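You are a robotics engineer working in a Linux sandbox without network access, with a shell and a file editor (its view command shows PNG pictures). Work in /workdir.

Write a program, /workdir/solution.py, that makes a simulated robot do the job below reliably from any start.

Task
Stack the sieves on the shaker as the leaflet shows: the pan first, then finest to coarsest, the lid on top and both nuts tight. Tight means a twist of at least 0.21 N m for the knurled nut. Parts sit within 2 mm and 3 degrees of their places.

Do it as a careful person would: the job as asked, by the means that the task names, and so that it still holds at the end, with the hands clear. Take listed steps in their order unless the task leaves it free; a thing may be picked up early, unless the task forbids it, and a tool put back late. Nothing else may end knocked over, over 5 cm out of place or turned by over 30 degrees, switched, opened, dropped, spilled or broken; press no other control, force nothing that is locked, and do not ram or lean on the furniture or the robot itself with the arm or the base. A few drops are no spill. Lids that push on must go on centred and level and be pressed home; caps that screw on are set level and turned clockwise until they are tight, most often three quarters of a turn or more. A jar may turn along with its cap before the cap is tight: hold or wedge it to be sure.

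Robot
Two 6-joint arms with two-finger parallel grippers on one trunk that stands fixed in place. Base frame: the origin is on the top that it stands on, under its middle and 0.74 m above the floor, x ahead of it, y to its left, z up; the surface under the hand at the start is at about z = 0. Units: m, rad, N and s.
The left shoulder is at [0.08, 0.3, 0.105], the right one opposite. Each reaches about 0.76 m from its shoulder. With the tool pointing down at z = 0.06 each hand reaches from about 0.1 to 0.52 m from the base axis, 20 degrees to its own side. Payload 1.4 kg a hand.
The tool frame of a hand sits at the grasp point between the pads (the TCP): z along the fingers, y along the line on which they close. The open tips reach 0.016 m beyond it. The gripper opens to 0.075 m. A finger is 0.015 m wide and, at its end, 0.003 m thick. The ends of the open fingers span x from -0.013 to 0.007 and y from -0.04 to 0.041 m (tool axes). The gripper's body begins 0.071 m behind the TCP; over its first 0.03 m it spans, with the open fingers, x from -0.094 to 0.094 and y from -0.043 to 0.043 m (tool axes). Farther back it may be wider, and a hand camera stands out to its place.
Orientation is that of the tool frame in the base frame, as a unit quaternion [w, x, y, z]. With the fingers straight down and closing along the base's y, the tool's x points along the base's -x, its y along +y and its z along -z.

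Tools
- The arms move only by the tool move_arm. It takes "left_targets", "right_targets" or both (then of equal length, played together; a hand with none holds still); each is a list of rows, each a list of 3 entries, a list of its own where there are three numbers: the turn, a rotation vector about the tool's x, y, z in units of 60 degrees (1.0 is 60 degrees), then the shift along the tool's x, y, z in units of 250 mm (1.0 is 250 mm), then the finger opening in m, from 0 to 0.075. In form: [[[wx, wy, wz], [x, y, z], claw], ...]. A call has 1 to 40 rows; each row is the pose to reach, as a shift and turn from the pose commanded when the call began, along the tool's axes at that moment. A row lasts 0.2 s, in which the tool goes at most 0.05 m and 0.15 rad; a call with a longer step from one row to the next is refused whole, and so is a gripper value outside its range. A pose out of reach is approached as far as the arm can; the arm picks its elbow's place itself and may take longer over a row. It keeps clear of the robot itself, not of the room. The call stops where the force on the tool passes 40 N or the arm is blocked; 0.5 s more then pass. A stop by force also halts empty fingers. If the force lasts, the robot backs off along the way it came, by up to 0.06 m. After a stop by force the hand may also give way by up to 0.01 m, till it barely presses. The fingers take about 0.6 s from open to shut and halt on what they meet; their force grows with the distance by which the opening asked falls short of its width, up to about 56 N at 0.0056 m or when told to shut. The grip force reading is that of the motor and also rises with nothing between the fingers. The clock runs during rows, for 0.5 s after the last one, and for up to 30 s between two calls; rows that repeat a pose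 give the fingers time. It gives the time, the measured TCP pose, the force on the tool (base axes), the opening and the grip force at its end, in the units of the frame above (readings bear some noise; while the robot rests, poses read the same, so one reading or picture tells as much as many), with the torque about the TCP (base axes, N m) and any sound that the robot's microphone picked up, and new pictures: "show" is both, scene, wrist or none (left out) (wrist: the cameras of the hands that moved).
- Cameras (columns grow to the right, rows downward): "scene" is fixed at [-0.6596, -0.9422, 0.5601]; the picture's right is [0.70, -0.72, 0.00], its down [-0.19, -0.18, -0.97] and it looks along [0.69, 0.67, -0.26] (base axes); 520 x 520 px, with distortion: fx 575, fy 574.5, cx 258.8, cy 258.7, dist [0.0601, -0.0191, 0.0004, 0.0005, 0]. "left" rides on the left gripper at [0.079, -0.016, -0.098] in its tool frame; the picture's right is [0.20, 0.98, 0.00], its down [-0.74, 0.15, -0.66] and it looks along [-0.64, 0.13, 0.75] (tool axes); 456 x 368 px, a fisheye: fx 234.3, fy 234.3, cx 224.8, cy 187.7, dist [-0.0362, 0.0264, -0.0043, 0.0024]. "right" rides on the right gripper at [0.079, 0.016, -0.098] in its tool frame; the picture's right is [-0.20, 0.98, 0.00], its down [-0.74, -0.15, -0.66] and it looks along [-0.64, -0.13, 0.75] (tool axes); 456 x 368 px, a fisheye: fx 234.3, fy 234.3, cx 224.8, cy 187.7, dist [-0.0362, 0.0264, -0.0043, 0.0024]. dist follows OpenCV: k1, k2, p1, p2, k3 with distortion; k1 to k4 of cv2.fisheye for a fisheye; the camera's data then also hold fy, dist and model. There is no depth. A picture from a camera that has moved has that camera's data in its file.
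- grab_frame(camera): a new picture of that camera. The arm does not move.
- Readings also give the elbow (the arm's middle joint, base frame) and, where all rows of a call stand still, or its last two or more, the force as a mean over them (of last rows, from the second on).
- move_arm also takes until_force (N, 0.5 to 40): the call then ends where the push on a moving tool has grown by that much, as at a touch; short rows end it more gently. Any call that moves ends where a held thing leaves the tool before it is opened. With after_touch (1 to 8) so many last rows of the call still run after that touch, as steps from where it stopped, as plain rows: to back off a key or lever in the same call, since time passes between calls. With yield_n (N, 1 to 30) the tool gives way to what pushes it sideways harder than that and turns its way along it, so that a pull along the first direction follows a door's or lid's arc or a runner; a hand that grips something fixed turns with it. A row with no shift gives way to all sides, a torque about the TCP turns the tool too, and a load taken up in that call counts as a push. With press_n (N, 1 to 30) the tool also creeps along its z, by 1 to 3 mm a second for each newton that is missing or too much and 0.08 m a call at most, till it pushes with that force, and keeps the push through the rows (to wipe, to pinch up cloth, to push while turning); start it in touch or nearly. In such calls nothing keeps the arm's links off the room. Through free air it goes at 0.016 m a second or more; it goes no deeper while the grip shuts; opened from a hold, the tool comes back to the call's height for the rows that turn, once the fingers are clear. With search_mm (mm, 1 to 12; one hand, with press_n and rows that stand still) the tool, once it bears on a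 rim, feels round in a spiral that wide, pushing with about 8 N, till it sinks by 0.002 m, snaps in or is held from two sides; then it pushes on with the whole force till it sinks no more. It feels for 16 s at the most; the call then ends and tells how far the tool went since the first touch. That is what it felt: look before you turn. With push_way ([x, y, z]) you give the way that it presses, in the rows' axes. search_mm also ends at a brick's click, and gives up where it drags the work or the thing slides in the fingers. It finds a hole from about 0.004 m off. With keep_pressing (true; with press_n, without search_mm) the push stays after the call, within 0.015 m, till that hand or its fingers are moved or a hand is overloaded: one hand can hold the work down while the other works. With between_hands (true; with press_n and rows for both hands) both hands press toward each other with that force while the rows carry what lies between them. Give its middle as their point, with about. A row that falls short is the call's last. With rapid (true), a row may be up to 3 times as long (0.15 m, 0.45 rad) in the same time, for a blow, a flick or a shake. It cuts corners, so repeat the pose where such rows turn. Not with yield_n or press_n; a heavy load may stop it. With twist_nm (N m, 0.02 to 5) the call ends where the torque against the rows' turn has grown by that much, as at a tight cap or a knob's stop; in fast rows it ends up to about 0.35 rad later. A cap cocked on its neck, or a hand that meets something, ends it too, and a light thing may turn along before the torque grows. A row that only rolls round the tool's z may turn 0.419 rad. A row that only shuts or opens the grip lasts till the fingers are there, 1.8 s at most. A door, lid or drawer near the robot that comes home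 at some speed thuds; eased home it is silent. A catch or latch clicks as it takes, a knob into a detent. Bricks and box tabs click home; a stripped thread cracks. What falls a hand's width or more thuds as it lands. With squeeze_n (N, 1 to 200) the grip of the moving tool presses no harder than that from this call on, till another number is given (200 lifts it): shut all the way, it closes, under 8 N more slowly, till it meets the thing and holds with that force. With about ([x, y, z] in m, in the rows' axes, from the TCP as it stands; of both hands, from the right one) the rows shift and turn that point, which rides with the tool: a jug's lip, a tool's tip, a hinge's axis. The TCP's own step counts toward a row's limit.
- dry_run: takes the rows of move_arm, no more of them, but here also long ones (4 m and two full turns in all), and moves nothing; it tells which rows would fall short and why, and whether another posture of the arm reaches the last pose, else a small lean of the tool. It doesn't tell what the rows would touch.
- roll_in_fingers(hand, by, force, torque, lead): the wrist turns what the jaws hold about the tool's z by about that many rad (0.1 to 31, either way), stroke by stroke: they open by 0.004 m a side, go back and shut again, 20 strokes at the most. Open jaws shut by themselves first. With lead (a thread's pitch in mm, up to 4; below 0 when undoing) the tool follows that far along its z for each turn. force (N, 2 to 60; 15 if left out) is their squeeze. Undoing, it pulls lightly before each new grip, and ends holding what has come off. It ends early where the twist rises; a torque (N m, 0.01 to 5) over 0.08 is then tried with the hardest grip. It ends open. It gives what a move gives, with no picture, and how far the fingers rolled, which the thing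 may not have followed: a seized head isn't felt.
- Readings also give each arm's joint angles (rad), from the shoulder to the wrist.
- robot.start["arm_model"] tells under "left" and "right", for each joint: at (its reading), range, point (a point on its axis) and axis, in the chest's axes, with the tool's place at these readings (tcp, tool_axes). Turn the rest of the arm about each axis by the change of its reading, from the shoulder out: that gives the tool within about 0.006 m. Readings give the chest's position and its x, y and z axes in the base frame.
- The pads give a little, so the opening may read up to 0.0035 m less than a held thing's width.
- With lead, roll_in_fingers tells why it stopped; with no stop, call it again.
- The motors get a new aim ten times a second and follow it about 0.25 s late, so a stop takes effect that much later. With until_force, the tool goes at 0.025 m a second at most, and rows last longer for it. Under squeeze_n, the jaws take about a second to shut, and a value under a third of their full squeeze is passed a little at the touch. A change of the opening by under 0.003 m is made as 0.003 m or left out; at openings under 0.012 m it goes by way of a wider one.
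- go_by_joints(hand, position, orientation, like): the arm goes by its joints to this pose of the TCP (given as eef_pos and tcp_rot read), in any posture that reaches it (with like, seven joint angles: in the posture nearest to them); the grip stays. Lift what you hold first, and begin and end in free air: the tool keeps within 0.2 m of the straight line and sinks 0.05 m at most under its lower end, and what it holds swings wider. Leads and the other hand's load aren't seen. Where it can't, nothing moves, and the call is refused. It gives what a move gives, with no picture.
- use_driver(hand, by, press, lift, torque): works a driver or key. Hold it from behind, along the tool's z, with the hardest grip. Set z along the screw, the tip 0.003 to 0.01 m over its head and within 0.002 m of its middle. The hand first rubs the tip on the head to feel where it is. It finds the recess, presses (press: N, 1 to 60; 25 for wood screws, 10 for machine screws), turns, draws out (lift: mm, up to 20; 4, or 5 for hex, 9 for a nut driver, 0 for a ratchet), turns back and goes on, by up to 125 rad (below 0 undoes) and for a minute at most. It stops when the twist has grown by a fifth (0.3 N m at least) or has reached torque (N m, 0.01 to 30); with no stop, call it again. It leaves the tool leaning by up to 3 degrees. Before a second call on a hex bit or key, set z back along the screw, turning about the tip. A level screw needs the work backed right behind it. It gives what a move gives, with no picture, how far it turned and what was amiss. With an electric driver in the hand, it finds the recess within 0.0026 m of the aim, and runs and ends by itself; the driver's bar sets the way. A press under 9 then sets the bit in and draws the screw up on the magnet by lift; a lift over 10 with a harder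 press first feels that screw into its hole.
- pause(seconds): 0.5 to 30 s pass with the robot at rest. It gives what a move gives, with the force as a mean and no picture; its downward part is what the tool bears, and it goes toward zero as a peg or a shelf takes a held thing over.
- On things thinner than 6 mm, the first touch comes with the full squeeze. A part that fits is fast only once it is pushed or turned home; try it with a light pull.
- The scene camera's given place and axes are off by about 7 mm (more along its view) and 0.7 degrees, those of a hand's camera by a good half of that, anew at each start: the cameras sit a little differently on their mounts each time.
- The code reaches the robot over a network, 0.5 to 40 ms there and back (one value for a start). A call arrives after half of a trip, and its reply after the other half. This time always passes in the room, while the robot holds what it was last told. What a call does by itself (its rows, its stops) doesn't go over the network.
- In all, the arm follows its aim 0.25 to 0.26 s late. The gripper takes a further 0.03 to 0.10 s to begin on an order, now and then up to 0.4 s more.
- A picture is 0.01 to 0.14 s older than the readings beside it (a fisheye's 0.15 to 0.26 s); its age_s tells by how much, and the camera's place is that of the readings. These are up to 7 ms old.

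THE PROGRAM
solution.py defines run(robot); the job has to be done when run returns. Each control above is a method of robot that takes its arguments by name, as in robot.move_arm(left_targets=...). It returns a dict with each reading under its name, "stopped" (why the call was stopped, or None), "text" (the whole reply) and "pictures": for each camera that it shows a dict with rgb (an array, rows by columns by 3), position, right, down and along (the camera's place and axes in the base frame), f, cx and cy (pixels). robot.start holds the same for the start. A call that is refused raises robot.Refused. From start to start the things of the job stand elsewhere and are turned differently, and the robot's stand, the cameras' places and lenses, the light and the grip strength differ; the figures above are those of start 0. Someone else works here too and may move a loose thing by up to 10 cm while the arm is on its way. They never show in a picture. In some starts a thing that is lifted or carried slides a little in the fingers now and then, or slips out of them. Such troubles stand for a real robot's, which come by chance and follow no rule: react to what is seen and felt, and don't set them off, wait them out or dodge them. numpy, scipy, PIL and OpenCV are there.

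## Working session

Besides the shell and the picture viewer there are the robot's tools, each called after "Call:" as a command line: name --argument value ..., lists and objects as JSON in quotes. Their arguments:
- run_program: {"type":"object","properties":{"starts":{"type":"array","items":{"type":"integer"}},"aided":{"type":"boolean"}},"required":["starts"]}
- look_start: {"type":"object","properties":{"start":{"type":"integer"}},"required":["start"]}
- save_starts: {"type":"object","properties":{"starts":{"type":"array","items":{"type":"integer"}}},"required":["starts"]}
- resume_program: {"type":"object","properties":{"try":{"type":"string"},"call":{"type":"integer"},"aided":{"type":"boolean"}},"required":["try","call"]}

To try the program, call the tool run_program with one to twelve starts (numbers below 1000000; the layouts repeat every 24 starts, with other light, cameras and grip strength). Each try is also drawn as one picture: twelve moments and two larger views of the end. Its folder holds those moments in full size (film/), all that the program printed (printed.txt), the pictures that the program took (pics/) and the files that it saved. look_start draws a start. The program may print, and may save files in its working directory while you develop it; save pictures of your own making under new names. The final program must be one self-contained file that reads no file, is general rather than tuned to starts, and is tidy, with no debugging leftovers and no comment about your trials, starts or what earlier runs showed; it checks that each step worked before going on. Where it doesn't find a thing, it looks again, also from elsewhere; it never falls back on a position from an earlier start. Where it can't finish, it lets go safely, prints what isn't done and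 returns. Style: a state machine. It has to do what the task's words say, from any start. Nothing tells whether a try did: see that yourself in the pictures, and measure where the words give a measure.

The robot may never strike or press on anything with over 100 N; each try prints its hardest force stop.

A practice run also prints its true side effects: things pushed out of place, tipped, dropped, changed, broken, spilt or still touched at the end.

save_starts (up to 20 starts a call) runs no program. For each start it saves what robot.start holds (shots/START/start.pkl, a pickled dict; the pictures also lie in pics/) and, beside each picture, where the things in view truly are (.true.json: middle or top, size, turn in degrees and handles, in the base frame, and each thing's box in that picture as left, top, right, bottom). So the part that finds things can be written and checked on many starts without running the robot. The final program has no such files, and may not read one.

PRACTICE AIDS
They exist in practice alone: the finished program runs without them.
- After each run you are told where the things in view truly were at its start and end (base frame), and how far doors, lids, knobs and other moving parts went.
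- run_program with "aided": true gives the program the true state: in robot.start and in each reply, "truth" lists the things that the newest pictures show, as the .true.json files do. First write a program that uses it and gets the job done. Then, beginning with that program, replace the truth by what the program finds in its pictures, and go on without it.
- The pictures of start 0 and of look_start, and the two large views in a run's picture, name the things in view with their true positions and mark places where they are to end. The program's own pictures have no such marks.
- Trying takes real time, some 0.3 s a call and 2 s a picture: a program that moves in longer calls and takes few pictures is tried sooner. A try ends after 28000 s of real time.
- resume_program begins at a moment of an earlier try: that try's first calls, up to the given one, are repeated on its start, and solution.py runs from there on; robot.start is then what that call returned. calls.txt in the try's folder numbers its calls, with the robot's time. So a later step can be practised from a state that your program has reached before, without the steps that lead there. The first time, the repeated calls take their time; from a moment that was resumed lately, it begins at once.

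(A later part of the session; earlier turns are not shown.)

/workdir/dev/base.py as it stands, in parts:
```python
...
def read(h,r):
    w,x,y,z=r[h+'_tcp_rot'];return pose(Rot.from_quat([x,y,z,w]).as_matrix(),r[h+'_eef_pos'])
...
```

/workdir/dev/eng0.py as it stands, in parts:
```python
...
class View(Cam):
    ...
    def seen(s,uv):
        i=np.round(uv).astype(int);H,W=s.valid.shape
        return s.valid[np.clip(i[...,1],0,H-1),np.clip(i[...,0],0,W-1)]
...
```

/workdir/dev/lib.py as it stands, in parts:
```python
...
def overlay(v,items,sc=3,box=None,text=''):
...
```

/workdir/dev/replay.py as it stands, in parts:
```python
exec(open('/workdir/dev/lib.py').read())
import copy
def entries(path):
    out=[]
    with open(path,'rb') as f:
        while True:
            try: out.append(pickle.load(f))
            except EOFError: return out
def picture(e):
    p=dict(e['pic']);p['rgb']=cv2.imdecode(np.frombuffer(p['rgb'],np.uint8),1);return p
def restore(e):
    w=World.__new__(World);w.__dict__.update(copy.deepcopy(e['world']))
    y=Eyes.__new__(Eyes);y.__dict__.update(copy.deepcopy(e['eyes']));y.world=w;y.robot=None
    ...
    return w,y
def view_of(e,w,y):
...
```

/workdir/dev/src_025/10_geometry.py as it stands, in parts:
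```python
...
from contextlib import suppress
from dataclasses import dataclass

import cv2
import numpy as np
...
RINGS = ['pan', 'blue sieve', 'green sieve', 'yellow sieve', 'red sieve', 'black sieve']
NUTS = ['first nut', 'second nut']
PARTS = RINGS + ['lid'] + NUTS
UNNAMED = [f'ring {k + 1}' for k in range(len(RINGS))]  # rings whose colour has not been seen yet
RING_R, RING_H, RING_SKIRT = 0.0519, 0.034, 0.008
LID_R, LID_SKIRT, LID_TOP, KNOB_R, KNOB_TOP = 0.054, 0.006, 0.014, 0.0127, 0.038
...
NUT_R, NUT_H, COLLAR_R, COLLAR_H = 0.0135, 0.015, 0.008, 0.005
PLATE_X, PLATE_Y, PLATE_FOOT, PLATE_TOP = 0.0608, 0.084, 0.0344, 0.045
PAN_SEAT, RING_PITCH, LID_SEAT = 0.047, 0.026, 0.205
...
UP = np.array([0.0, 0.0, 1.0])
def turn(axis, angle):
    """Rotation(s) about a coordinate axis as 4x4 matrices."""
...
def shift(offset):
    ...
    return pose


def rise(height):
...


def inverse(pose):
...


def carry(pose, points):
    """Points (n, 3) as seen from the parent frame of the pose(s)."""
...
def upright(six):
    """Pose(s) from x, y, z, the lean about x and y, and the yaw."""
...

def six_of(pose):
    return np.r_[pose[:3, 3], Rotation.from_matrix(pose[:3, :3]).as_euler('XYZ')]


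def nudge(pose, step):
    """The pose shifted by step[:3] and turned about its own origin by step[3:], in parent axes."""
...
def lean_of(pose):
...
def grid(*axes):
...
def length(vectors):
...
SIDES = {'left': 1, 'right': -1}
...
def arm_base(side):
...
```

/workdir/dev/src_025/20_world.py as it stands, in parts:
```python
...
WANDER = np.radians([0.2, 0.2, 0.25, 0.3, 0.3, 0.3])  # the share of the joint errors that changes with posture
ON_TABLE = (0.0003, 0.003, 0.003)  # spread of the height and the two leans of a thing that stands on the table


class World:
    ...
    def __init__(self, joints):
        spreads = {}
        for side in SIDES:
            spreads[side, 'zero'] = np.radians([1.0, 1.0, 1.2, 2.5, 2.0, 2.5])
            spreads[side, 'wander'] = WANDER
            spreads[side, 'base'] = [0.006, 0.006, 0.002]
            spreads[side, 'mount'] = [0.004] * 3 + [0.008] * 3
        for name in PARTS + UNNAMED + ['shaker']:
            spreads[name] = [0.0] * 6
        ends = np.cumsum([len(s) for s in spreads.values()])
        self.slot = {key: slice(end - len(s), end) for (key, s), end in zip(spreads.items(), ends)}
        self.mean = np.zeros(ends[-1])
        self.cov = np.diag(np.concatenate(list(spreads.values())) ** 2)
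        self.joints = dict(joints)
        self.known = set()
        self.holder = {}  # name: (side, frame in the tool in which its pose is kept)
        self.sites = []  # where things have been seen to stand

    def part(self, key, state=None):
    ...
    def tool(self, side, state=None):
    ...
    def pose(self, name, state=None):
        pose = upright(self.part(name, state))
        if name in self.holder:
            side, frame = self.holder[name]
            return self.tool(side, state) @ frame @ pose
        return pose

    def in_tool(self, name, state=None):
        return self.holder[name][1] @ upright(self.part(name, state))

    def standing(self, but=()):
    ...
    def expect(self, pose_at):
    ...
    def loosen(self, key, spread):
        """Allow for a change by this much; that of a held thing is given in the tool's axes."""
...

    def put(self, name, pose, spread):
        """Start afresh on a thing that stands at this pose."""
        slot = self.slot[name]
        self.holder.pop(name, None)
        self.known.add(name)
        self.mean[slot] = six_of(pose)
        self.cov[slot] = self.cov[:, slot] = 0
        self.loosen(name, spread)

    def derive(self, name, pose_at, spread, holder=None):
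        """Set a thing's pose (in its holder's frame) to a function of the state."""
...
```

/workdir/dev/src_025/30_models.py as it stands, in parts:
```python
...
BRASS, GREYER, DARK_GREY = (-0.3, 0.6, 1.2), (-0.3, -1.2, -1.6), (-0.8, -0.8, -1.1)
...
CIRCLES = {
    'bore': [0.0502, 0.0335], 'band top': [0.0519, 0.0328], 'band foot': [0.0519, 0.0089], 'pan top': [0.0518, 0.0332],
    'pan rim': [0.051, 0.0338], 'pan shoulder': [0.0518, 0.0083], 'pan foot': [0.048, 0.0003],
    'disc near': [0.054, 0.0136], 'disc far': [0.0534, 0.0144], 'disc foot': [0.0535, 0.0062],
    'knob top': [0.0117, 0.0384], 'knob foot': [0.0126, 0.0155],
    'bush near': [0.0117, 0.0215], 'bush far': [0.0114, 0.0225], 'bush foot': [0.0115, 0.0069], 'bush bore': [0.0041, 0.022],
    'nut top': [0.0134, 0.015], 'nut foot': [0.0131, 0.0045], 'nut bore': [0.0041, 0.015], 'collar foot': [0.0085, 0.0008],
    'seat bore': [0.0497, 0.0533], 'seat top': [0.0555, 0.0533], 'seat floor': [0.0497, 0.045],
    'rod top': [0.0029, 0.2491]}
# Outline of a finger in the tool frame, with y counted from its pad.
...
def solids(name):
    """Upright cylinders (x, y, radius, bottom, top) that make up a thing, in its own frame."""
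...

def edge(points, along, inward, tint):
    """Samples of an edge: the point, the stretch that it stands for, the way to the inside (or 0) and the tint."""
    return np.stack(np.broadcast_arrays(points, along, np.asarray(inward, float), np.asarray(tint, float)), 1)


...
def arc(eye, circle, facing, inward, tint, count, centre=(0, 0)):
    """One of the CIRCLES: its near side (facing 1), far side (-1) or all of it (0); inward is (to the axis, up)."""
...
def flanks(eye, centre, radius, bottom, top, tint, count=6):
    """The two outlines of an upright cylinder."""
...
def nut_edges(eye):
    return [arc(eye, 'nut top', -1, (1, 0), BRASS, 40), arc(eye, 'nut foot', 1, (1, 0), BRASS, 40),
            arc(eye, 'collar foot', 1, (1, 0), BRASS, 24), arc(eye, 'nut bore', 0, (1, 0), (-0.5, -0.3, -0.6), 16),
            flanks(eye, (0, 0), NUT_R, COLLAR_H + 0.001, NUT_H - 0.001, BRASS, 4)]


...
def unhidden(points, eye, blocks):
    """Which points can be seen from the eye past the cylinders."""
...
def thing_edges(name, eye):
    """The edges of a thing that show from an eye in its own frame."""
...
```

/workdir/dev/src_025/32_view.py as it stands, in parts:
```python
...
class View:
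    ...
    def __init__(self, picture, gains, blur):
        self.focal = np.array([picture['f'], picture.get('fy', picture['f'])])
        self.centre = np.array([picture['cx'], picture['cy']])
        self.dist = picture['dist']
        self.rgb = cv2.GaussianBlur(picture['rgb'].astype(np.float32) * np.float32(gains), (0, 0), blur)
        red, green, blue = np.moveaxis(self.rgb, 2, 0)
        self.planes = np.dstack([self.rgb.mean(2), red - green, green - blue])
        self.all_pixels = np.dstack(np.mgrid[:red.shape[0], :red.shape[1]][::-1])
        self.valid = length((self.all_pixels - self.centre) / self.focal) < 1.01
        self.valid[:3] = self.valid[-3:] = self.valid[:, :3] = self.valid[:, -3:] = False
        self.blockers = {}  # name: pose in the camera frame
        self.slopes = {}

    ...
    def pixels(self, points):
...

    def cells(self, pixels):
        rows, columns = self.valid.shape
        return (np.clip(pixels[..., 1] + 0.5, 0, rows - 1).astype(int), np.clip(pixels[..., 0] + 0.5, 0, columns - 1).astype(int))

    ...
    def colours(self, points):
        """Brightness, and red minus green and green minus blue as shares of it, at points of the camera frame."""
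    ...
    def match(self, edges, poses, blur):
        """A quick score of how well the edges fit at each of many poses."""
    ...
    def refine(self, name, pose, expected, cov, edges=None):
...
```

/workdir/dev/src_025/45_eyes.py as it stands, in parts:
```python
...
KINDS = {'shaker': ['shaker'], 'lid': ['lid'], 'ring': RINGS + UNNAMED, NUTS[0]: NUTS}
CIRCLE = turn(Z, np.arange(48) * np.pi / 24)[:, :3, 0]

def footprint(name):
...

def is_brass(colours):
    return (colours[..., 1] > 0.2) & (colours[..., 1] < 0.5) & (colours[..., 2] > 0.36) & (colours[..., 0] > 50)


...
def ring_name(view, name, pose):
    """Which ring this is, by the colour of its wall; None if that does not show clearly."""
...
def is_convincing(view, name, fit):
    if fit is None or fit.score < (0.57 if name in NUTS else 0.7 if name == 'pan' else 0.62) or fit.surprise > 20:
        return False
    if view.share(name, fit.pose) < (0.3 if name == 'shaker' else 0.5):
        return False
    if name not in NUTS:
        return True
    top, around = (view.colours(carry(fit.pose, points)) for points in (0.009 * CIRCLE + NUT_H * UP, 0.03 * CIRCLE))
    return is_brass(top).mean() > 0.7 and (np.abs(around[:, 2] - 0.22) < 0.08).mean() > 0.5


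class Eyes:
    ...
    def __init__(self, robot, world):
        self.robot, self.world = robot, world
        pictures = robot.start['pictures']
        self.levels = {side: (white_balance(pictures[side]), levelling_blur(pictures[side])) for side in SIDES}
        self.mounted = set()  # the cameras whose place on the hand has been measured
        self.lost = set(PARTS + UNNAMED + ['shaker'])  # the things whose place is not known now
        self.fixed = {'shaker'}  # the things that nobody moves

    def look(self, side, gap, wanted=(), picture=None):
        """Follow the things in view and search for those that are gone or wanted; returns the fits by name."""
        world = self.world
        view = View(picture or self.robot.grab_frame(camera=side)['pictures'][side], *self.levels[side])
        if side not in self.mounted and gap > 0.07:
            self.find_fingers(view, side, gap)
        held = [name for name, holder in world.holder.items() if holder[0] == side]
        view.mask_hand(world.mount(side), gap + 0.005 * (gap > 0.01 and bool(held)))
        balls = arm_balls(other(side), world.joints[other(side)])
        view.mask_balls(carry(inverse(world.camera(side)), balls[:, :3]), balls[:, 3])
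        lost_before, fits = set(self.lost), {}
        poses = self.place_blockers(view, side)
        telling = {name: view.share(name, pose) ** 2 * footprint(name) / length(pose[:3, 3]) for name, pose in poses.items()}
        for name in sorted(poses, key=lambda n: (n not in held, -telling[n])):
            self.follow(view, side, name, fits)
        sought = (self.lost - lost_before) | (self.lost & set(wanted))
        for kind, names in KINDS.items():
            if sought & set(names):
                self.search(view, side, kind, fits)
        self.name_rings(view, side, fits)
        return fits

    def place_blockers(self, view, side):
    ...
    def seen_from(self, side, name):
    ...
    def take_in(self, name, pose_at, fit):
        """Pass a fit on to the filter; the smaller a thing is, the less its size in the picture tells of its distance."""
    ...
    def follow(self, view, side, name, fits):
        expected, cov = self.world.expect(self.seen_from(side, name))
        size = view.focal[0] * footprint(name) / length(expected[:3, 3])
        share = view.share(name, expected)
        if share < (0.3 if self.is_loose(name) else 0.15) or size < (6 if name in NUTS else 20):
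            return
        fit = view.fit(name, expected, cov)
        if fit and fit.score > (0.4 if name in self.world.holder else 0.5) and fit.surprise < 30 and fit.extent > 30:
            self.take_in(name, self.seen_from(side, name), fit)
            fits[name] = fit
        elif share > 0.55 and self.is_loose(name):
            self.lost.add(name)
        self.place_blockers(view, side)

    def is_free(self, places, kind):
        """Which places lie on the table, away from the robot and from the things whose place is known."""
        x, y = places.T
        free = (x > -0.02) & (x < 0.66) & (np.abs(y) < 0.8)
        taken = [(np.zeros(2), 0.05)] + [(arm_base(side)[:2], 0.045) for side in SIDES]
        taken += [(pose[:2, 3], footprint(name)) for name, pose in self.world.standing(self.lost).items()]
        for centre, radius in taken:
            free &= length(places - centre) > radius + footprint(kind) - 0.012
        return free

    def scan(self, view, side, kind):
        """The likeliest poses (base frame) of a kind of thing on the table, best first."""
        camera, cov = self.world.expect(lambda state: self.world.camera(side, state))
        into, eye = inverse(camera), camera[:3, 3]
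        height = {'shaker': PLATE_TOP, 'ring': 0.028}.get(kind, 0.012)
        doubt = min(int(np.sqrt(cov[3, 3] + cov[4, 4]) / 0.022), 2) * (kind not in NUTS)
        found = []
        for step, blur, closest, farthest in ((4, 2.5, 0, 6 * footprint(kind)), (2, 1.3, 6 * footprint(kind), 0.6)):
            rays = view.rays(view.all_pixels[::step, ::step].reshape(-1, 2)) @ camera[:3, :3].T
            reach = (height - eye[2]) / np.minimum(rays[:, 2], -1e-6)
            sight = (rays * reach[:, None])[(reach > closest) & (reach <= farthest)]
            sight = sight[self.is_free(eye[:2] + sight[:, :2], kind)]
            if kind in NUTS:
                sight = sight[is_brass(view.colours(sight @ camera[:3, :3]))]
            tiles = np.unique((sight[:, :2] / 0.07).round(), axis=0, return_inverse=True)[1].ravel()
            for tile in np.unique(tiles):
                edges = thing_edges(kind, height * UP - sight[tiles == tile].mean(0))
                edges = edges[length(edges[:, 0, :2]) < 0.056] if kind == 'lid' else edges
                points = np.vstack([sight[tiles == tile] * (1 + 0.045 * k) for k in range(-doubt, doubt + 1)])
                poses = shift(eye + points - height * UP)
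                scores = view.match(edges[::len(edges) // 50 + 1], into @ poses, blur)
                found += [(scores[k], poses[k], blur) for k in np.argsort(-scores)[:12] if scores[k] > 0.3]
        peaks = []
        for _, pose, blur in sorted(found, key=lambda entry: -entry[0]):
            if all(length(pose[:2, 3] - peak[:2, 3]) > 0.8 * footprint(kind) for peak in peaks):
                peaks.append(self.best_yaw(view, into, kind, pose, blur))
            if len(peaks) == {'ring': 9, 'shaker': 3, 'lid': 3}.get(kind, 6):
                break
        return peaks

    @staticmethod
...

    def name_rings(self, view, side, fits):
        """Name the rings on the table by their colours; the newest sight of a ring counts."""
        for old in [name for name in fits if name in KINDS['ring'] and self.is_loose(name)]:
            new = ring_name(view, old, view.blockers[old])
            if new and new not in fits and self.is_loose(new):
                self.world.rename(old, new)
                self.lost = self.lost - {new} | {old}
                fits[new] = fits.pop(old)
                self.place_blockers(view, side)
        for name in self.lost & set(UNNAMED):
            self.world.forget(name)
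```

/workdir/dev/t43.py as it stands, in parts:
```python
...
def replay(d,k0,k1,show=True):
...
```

View /workdir/view/a.png

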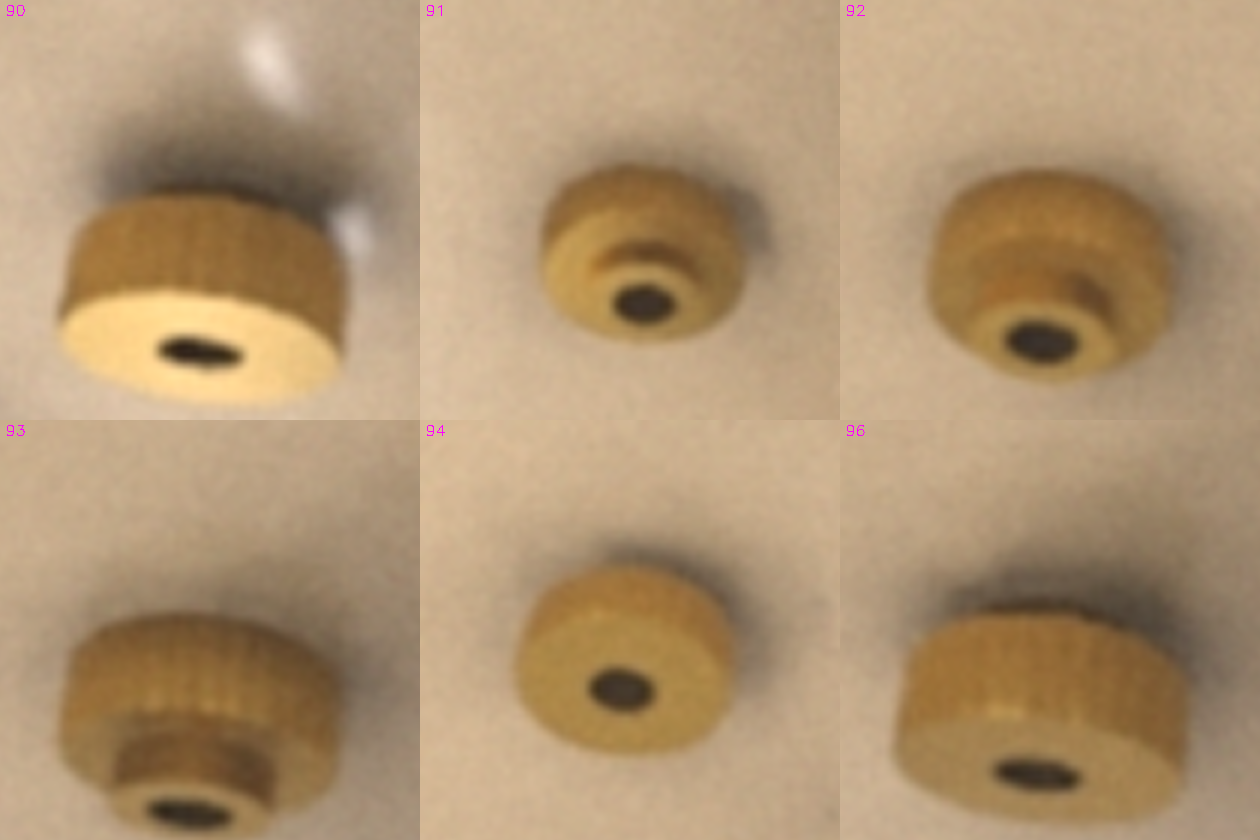

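```bash
cd /workdir; cat > /tmp/ed1.py <<'EOF'
import re
def sub(path, old, new, count=1):
    s=open(path).read(); assert s.count(old)>=1,(path,old[:60]); assert count!=1 or s.count(old)==1,(path,old[:60],s.count(old))
    open(path,'w').write(s.replace(old,new))
g,w,m,v,sp,e,a,p,j=[f'dev/src/{n}.py' for n in '10_geometry 20_world 30_models 32_view 40_space 45_eyes 50_arm 60_plans 70_job'.split()]
sub(g,'''def six_of(pose):
    return np.r_[pose[:3, 3], Rotation.from_matrix(pose[:3, :3]).as_euler('XYZ')]


''','')
sub(w,'''        self.known = set()
''','''        self.known = set()
        self.attitude = {}  # name: the rotation from which its small angles in the state count
''')
sub(w,'''        pose = upright(self.part(name, state))
        if name in self.holder:
            side, frame = self.holder[name]
            return self.tool(side, state) @ frame @ pose
        return pose

    def in_tool(self, name, state=None):
        return self.holder[name][1] @ upright(self.part(name, state))
''','''        if name in self.holder:
            return self.tool(self.holder[name][0], state) @ self.in_tool(name, state)
        return upright(self.part(name, state)) @ self.attitude[name]

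    def in_tool(self, name, state=None):
        return self.holder[name][1] @ upright(self.part(name, state)) @ self.attitude[name]
''')
sub(w,'''    def put(self, name, pose, spread):
        """Start afresh on a thing that stands at this pose."""
        slot = self.slot[name]
        self.holder.pop(name, None)
        self.known.add(name)
        self.mean[slot] = six_of(pose)
        self.cov[slot] = self.cov[:, slot] = 0
        self.loosen(name, spread)
''','''    def put(self, name, pose, spread):
        """Start afresh on a thing that stands at this pose."""
        self.derive(name, lambda state: np.tile(pose, (len(state), 1, 1)), spread)
''')
sub(w,'''        self.mean[slot] = six_of(pose)
''','''        self.mean[slot] = *pose[:3, 3], 0, 0, 0
        self.attitude[name] = shift(-pose[:3, 3]) @ pose
''')
sub(m,''''collar foot': [0.0085, 0.0008],
''',''''collar foot': [0.0085, 0.0008],
    'collar bore': [0.0041, 0.0],
''')
sub(m,'''def edge(points,''','''def lowest(name, pose):
    """The height of a thing's lowest point."""
    return min(carry(pose, [(x, y, bottom), (x, y, top)])[:, 2].min() - radius * np.sin(lean_of(pose))
               for x, y, radius, bottom, top in solids(name))


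def edge(points,''')
sub(m,'''    return [arc(eye, 'nut top', -1, (1, 0), BRASS, 40), arc(eye, 'nut foot', 1, (1, 0), BRASS, 40),
            arc(eye, 'collar foot', 1, (1, 0), BRASS, 24), arc(eye, 'nut bore', 0, (1, 0), (-0.5, -0.3, -0.6), 16),
            flanks(eye, (0, 0), NUT_R, COLLAR_H + 0.001, NUT_H - 0.001, BRASS, 4)]
''','''    """Only its outline and its bore show well, from whichever side a nut is seen."""
    circles = [arc(eye, circle, up * np.sign(eye[2] - CIRCLES[circle][1]), (1, up), BRASS, count)
               for circle, up, count in (('nut top', -1, 40), ('nut foot', 1, 40), ('collar foot', 1, 24))]
    outline = np.vstack(circles + [flanks(eye, (0, 0), NUT_R, COLLAR_H + 0.001, NUT_H - 0.001, BRASS, 4),
                                   flanks(eye, (0, 0), COLLAR_R, 0.001, COLLAR_H - 0.001, BRASS, 2)])
    return [outline[unhidden(outline[:, 0], 2 * outline[:, 0] - eye, solids(NUTS[0]))],
            arc(eye, 'nut bore' if eye[2] > COLLAR_H else 'collar bore', 0, (1, 0), (-0.5, -0.3, -0.6), 16)]
''')
s=open(e).read()
i,k=s.index('    def is_free(self, places, kind):'),s.index('    def name_rings(')
s=s[:i]+'''    def is_free(self, places, kind):
        """Which places lie on the table, away from the robot and from the things whose place is known."""
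        x, y = places.T
        free = (x > -0.02) & (x < 0.66) & (np.abs(y) < 0.8)
        taken = [(np.zeros(2), 0.05)] + [(arm_base(side)[:2], 0.045) for side in SIDES]
        taken += [(pose[:2, 3], footprint(name)) for name, pose in self.world.standing(self.lost).items()]
        for centre, radius in taken:
            free &= length(places - centre) > radius + footprint(kind) - 0.012
        return free

    def scan(self, view, side, kind, rest, is_possible):
        """Score a thing that lies in the pose rest, shifted to each possible place in view; returns the good guesses."""
        camera, cov = self.world.expect(lambda state: self.world.camera(side, state))
        into, eye = inverse(camera), camera[:3, 3]
        middle = carry(rest, [(PLATE_TOP if kind == 'shaker' else 0.028 if kind in ['ring'] + RINGS else 0.012) * UP])[0]
        doubt = min(int(np.sqrt(cov[3, 3] + cov[4, 4]) / 0.022), 2) * (kind not in NUTS)
        guesses = []
        for step, blur, closest, farthest in ((4, 2.5, 0, 6 * footprint(kind)), (2, 1.3, 6 * footprint(kind), 0.6)):
            rays = view.all_rays[::step, ::step].reshape(-1, 3) @ camera[:3, :3].T
            reach = (middle[2] - eye[2]) / np.minimum(rays[:, 2], -1e-6)
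            sight = (rays * reach[:, None])[(reach > closest) & (reach <= farthest)]
            sight = sight[is_possible(eye[:2] + sight[:, :2])]
            if kind in NUTS:
                sight = sight[is_brass(view.colours(sight @ camera[:3, :3]))]
            tiles = np.unique((sight[:, :2] / 0.07).round(), axis=0, return_inverse=True)[1].ravel()
            for tile in np.unique(tiles):
                edges = thing_edges(kind, carry(inverse(rest), [middle - sight[tiles == tile].mean(0)])[0])
                edges = edges[length(edges[:, 0, :2]) < 0.056] if kind == 'lid' else edges
                points = np.vstack([sight[tiles == tile] * (1 + 0.045 * k) for k in range(-doubt, doubt + 1)])
                poses = shift(eye + points - middle) @ rest
                scores = view.match(edges[::len(edges) // 50 + 1], into @ poses, blur)
                guesses += [Guess(scores[k], poses[k], rest, blur) for k in np.argsort(-scores)[:12] if scores[k] > 0.3]
        return guesses

    def examine(self, view, side, name, guess, spread):
        """Fit a thing at a guess; returns the pose at which it would rest there, and the fit if that is convincing."""
        world, into = self.world, inverse(self.world.camera(side))
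        start = best_yaw(view, into, name, guess)
        pose = rise(guess.rest[2, 3] - start[2, 3]) @ start
        expected, cov = world.expect(lambda state: inverse(world.camera(side, state)) @ pose)
        axes = np.kron(np.eye(2), into[:3, :3])
        cov += axes @ np.diag(np.square(spread)) @ axes.T
        fit = view.fit(name, into @ start, np.diag([(0.12 * footprint(name)) ** 2] * 3 + [max(0.015, spread[3]) ** 2] * 3))
        fit = fit and view.refine(name, fit.pose, expected, cov)
        return pose, fit if is_convincing(view, name, fit) else None

    def take_up(self, view, side, name, pose, spread, fit):
        self.world.put(name, pose, spread)
        self.take_in(name, self.seen_from(side, name), fit)
        self.world.sites.append(self.world.pose(name)[:2, 3])
        self.lost.discard(name)
        self.place_blockers(view, side)
        return fit

    def search(self, view, side, kind, fits):
        """Take up the things of a kind that stand where nothing was known to be."""
        guesses = self.scan(view, side, kind, np.eye(4), lambda places: self.is_free(places, kind))
        for guess in best_apart(guesses, 0.8 * footprint(kind), {'ring': 9, 'shaker': 3, 'lid': 3}.get(kind, 6)):
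            missing = [name for name in (UNNAMED if kind == 'ring' else KINDS[kind]) if name in self.lost]
            if not missing or not self.is_free(guess.pose[None, :2, 3], kind)[0]:
                continue
            pose, fit = self.examine(view, side, missing[0], guess, STANDING)
            if not fit and kind == 'ring' and 'pan' not in fits:
                pose, fit = self.examine(view, side, 'pan', guess, STANDING)
            if fit and self.is_free((self.world.camera(side) @ fit.pose)[None, :2, 3], kind)[0]:
                fits[missing[0]] = self.take_up(view, side, missing[0], pose, STANDING, fit)

    def search_fallen(self, view, side, name, fits):
        """Take up a part that has fallen, whether it lies on the table, on another part or on the stack."""
        shaker, spread = self.world.pose('shaker')[:2, 3], ROLLED if name in NUTS else TUMBLED
        floors = [(0, self.fallen[name], 1 if name in NUTS else 0.2), (stack_top(name), shaker, 0.06)]
        floors += [(RING_H - RING_SKIRT / 2, self.fallen[name], 0.15)] * (name in RINGS)
        guesses = [guess for floor, centre, radius in floors for rest in attitudes(name, steep=floor == 0)
                   for guess in self.scan(view, side, name, rise(floor) @ rest, lambda at: length(at - centre) < radius)]
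        others = np.array([pose[:3, 3] for pose in self.world.standing(self.lost).values()])
        found = []
        for guess in best_apart(guesses, 0.5 * footprint(name), 20):
            pose, fit = self.examine(view, side, name, guess, spread)
            if (fit and length(others - (self.world.camera(side) @ fit.pose)[:3, 3]).min(initial=1) > 0.018
                    and (name not in RINGS or ring_name(view, name, fit.pose) in (name, None))):
                found.append((pose, fit))
        if found:
            pose, fit = max(found, key=lambda entry: entry[1].merit)
            fits[name] = self.take_up(view, side, name, pose, spread, fit)

'''+s[k:]
open(e,'w').write(s)
sub(e,'''def is_brass(''','''def stack_top(name):
    """The height at which a part would rest on the stack."""
    return LID_SEAT + LID_TOP if name in NUTS else LID_SEAT if name == 'lid' else PAN_SEAT + RING_PITCH * RINGS.index(name)


def attitudes(name, steep):
    """The poses in which a fallen part may lie on a level floor; a ring or lid that leans steeply has its foot on the table."""
    leans, step = ((0, 0.73, np.pi / 2, np.pi), 0.4) if name in NUTS else (np.arange(6 if steep else 3) * 0.2, 0.2)
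    poses = [turn(Z, way) @ turn(Y, lean) for lean in leans
             for way in np.linspace(0, 2 * np.pi, int(2 * np.pi * np.sin(lean) / step) + 1, endpoint=False)]
    return [rise(-lowest(name, pose)) @ pose for pose in poses]


@dataclass
class Guess:
    score: float
    pose: np.ndarray
    rest: np.ndarray  # the same attitude and height over the origin
    blur: float  # at which it was scored


def best_apart(guesses, apart, most):
    """The best of the guesses that differ in their place or in the way that their axis points."""
    best = []
    for guess in sorted(guesses, key=lambda entry: -entry.score):
        if all(length(guess.pose[:2, 3] - kept.pose[:2, 3]) > apart or length(guess.pose[:3, Z] - kept.pose[:3, Z]) > 0.35
               for kept in best):
            best.append(guess)
        if len(best) == most:
            break
    return best


def best_yaw(view, into, name, guess):
    """The guessed pose, turned so that the ears of the lid or the corners of the shaker fit."""
    if name not in ('lid', 'shaker'):
        return guess.pose
    tries = []
    for yaw in np.arange(-1.57, 1.57, 0.07) if name == 'lid' else np.arange(-0.3, 0.31, 0.03):
        poses = shift(grid((-0.003, 0, 0.003), (-0.003, 0, 0.003), (0,))) @ guess.pose @ turn(Z, yaw)
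        scores = view.match(thing_edges(name, inverse(into @ poses[4])[:3, 3]), into @ poses, guess.blur)
        tries.append((scores.max(), poses[scores.argmax()]))
    return max(tries, key=lambda entry: entry[0])[1]


def is_brass(''')
sub(e,'''CIRCLE = turn(Z,''','''# How far the pose of a thing may be from a guess at it: if it stands on the table, if it is a fallen nut, or another fallen part.
STANDING, ROLLED, TUMBLED = (0.03, 0.03, 0.0003, 0.003, 0.003, 0.1), (0.03, 0.03, 0.0005, 0.05, 0.05, 0.2), (0.03, 0.03, 0.02, 0.1, 0.1, 0.1)
CIRCLE = turn(Z,''')
sub(w,'''ON_TABLE = (0.0003, 0.003, 0.003)  # spread of the height and the two leans of a thing that stands on the table
''','')
sub(e,'''    top, around = (view.colours(carry(fit.pose, points)) for points in (0.009 * CIRCLE + NUT_H * UP, 0.03 * CIRCLE))
    return is_brass(top).mean()''','''    body, around = view.colours(carry(fit.pose, 0.009 * CIRCLE + 0.013 * UP)), view.colours(fit.middle + 0.028 * CIRCLE)
    return is_brass(body).mean()''')
sub(e,'''  # the things that nobody moves
''','''  # the things that nobody moves
        self.fallen = {}  # the parts that may lie anyhow: where they fell

    def give_up_on(self, name):
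        """A part may have fallen or been knocked over. The nuts cannot be told apart."""
        self.lost.add(name)
        self.fixed.discard(name)
        self.fallen.update(dict.fromkeys(set(NUTS) - self.fixed if name in NUTS else [name], self.world.pose(name)[:2, 3]))
''')
sub(e,'''        for kind, names in KINDS.items():
            if sought & set(names):
''','''        for name in sorted(sought & set(self.fallen)):
            self.search_fallen(view, side, name, fits)
        for kind, names in KINDS.items():
            if sought & self.lost & set(names):
''')
sub(e,'''        if fit and fit.score > (0.4 if name in self.world.holder else 0.5) and''','''        least = 0.4 if name in self.world.holder else 0.75 if name in NUTS and name in self.fallen else 0.5
        if fit and fit.score > least and''')
sub(v,'''        self.all_pixels = np.dstack(np.mgrid[:red.shape[0], :red.shape[1]][::-1])
        self.valid = length((self.all_pixels - self.centre) / self.focal) < 1.01
''','''        self.all_pixels = np.dstack(np.mgrid[:red.shape[0], :red.shape[1]][::-1])
        self.valid = length((self.all_pixels - self.centre) / self.focal) < 1.01
''')
sub(v,'''    def cells(self, pixels):''','''    @cached_property
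    def all_rays(self):
        return self.rays(self.all_pixels)

    def cells(self, pixels):''')
sub(g,'from dataclasses import dataclass\n','from dataclasses import dataclass\nfrom functools import cached_property\n')
EOF
python /tmp/ed1.py && cat >> dev/replay.py <<'EOF'
def upgrade(w):
    if not hasattr(w,'attitude'):
        w.attitude={n:np.eye(4) for n in PARTS+UNNAMED+['shaker']}
    return w
_restore=restore
def restore(e):
    w,y=_restore(e);upgrade(w)
    if not hasattr(y,'fallen'): y.fallen={}
    return w,y
EOF
cat > dev/t49.py <<'EOF'
# fallen search on the looks after real slips
exec(open('/workdir/dev/replay.py').read())
ims=[]
for d,n,ks in (('025_start27','second nut',(90,91,92,93,94,95,96,99,100,101)),('025_start38','yellow sieve',(38,39,40)),('025_start30','green sieve',(36,37,38))):
    E=entries(f'/workdir/runs/{d}/log.pkl')
    for k in ks:
        e=E[k];w,y=restore(e);y.give_up_on(n);t=time.time();f=y.look(e['side'],e['gap'],[n],picture(e));dt=time.time()-t
        print(d,k,e['tag'],f'{dt:.1f}s',n in f and (round(f[n].score,2),round(f[n].surprise,1),w.pose(n)[:3,3],np.degrees(lean_of(w.pose(n))).round(1)),e['after'][n][:3,3])
        if n in f:
            v=view_of(e,w,y);c=v.pixels(f[n].middle).astype(int);h=35 if n in NUTS else 105;x0,y0=np.clip(c-h,0,[456-2*h,368-2*h]);ims.append(overlay(v,[(n,f[n].pose,None)],210//h,(x0,y0,x0+2*h,y0+2*h),str(k)))
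tile(ims,4)
EOF
export OMP_NUM_THREADS=1 OPENBLAS_NUM_THREADS=1; python dev/t49.py
```

```text
025_start27 90 take 3.2s False [0.1287 0.0256 0.0001]
025_start27 91 retreat 4.1s (np.float64(0.88), np.float64(0.1), array([ 0.161 , -0.0005,  0.015 ]), np.float64(179.7)) [ 0.1617  0.0034 -0.    ]
025_start27 92 approach 3.9s (np.float64(0.83), np.float64(2.2), array([ 0.163 , -0.0043,  0.015 ]), np.float64(178.4)) [ 0.161   0.0008 -0.    ]
025_start27 93 take 3.9s (np.float64(0.79), np.float64(1.6), array([ 0.1639, -0.002 ,  0.0151]), np.float64(179.7)) [ 0.1612  0.0006 -0.    ]
025_start27 94 retreat 3.7s (np.float64(0.91), np.float64(0.8), array([ 0.1565, -0.0116,  0.    ]), np.float64(0.9)) [ 0.1568 -0.0118  0.    ]
025_start27 95 approach 3.1s (np.float64(0.89), np.float64(1.5), array([ 0.1553, -0.013 ,  0.    ]), np.float64(0.8)) [ 0.1559 -0.0123  0.    ]
025_start27 96 take 3.1s (np.float64(0.79), np.float64(1.9), array([ 0.1569, -0.0124,  0.0001]), np.float64(0.9)) [ 0.1564 -0.0117  0.0001]
025_start27 99 find 3.1s (np.float64(0.89), np.float64(0.1), array([ 0.2065,  0.0186, -0.    ]), np.float64(0.3)) [ 0.2065  0.0186 -0.    ]
025_start27 100 approach 3.5s (np.float64(0.9), np.float64(0.2), array([0.2077, 0.0172, 0.    ]), np.float64(1.0)) [0.2068 0.0181 0.    ]
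025_start27 101 take 3.4s (np.float64(0.84), np.float64(0.5), array([0.2077, 0.0167, 0.    ]), np.float64(1.0)) [0.207  0.018  0.0001]
025_start38 38 retreat 25.9s (np.float64(0.82), np.float64(0.0), array([0.4444, 0.2814, 0.0001]), np.float64(0.4)) [0.4444 0.2807 0.    ]
025_start38 39 approach 24.6s (np.float64(0.81), np.float64(0.0), array([ 0.444 ,  0.2798, -0.0013]), np.float64(0.6)) [ 0.4448  0.2798 -0.    ]
025_start38 40 take 31.1s (np.float64(0.79), np.float64(0.0), array([0.4457, 0.2794, 0.0015]), np.float64(0.7)) [ 0.4447  0.2794 -0.    ]
025_start30 36 approach 25.3s (np.float64(0.76), np.float64(0.0), array([ 0.2136, -0.3643,  0.0003]), np.float64(0.4)) [ 0.2134 -0.3646 -0.0001]
025_start30 37 take 29.0s (np.float64(0.73), np.float64(0.0), array([ 0.2132, -0.3646,  0.0005]), np.float64(0.3)) [ 0.2134 -0.3646 -0.    ]
025_start30 38 retreat 25.2s (np.float64(0.75), np.float64(0.0), array([ 0.2185, -0.3618,  0.0001]), np.float64(0.4)) [ 0.2186 -0.3617 -0.    ]
```

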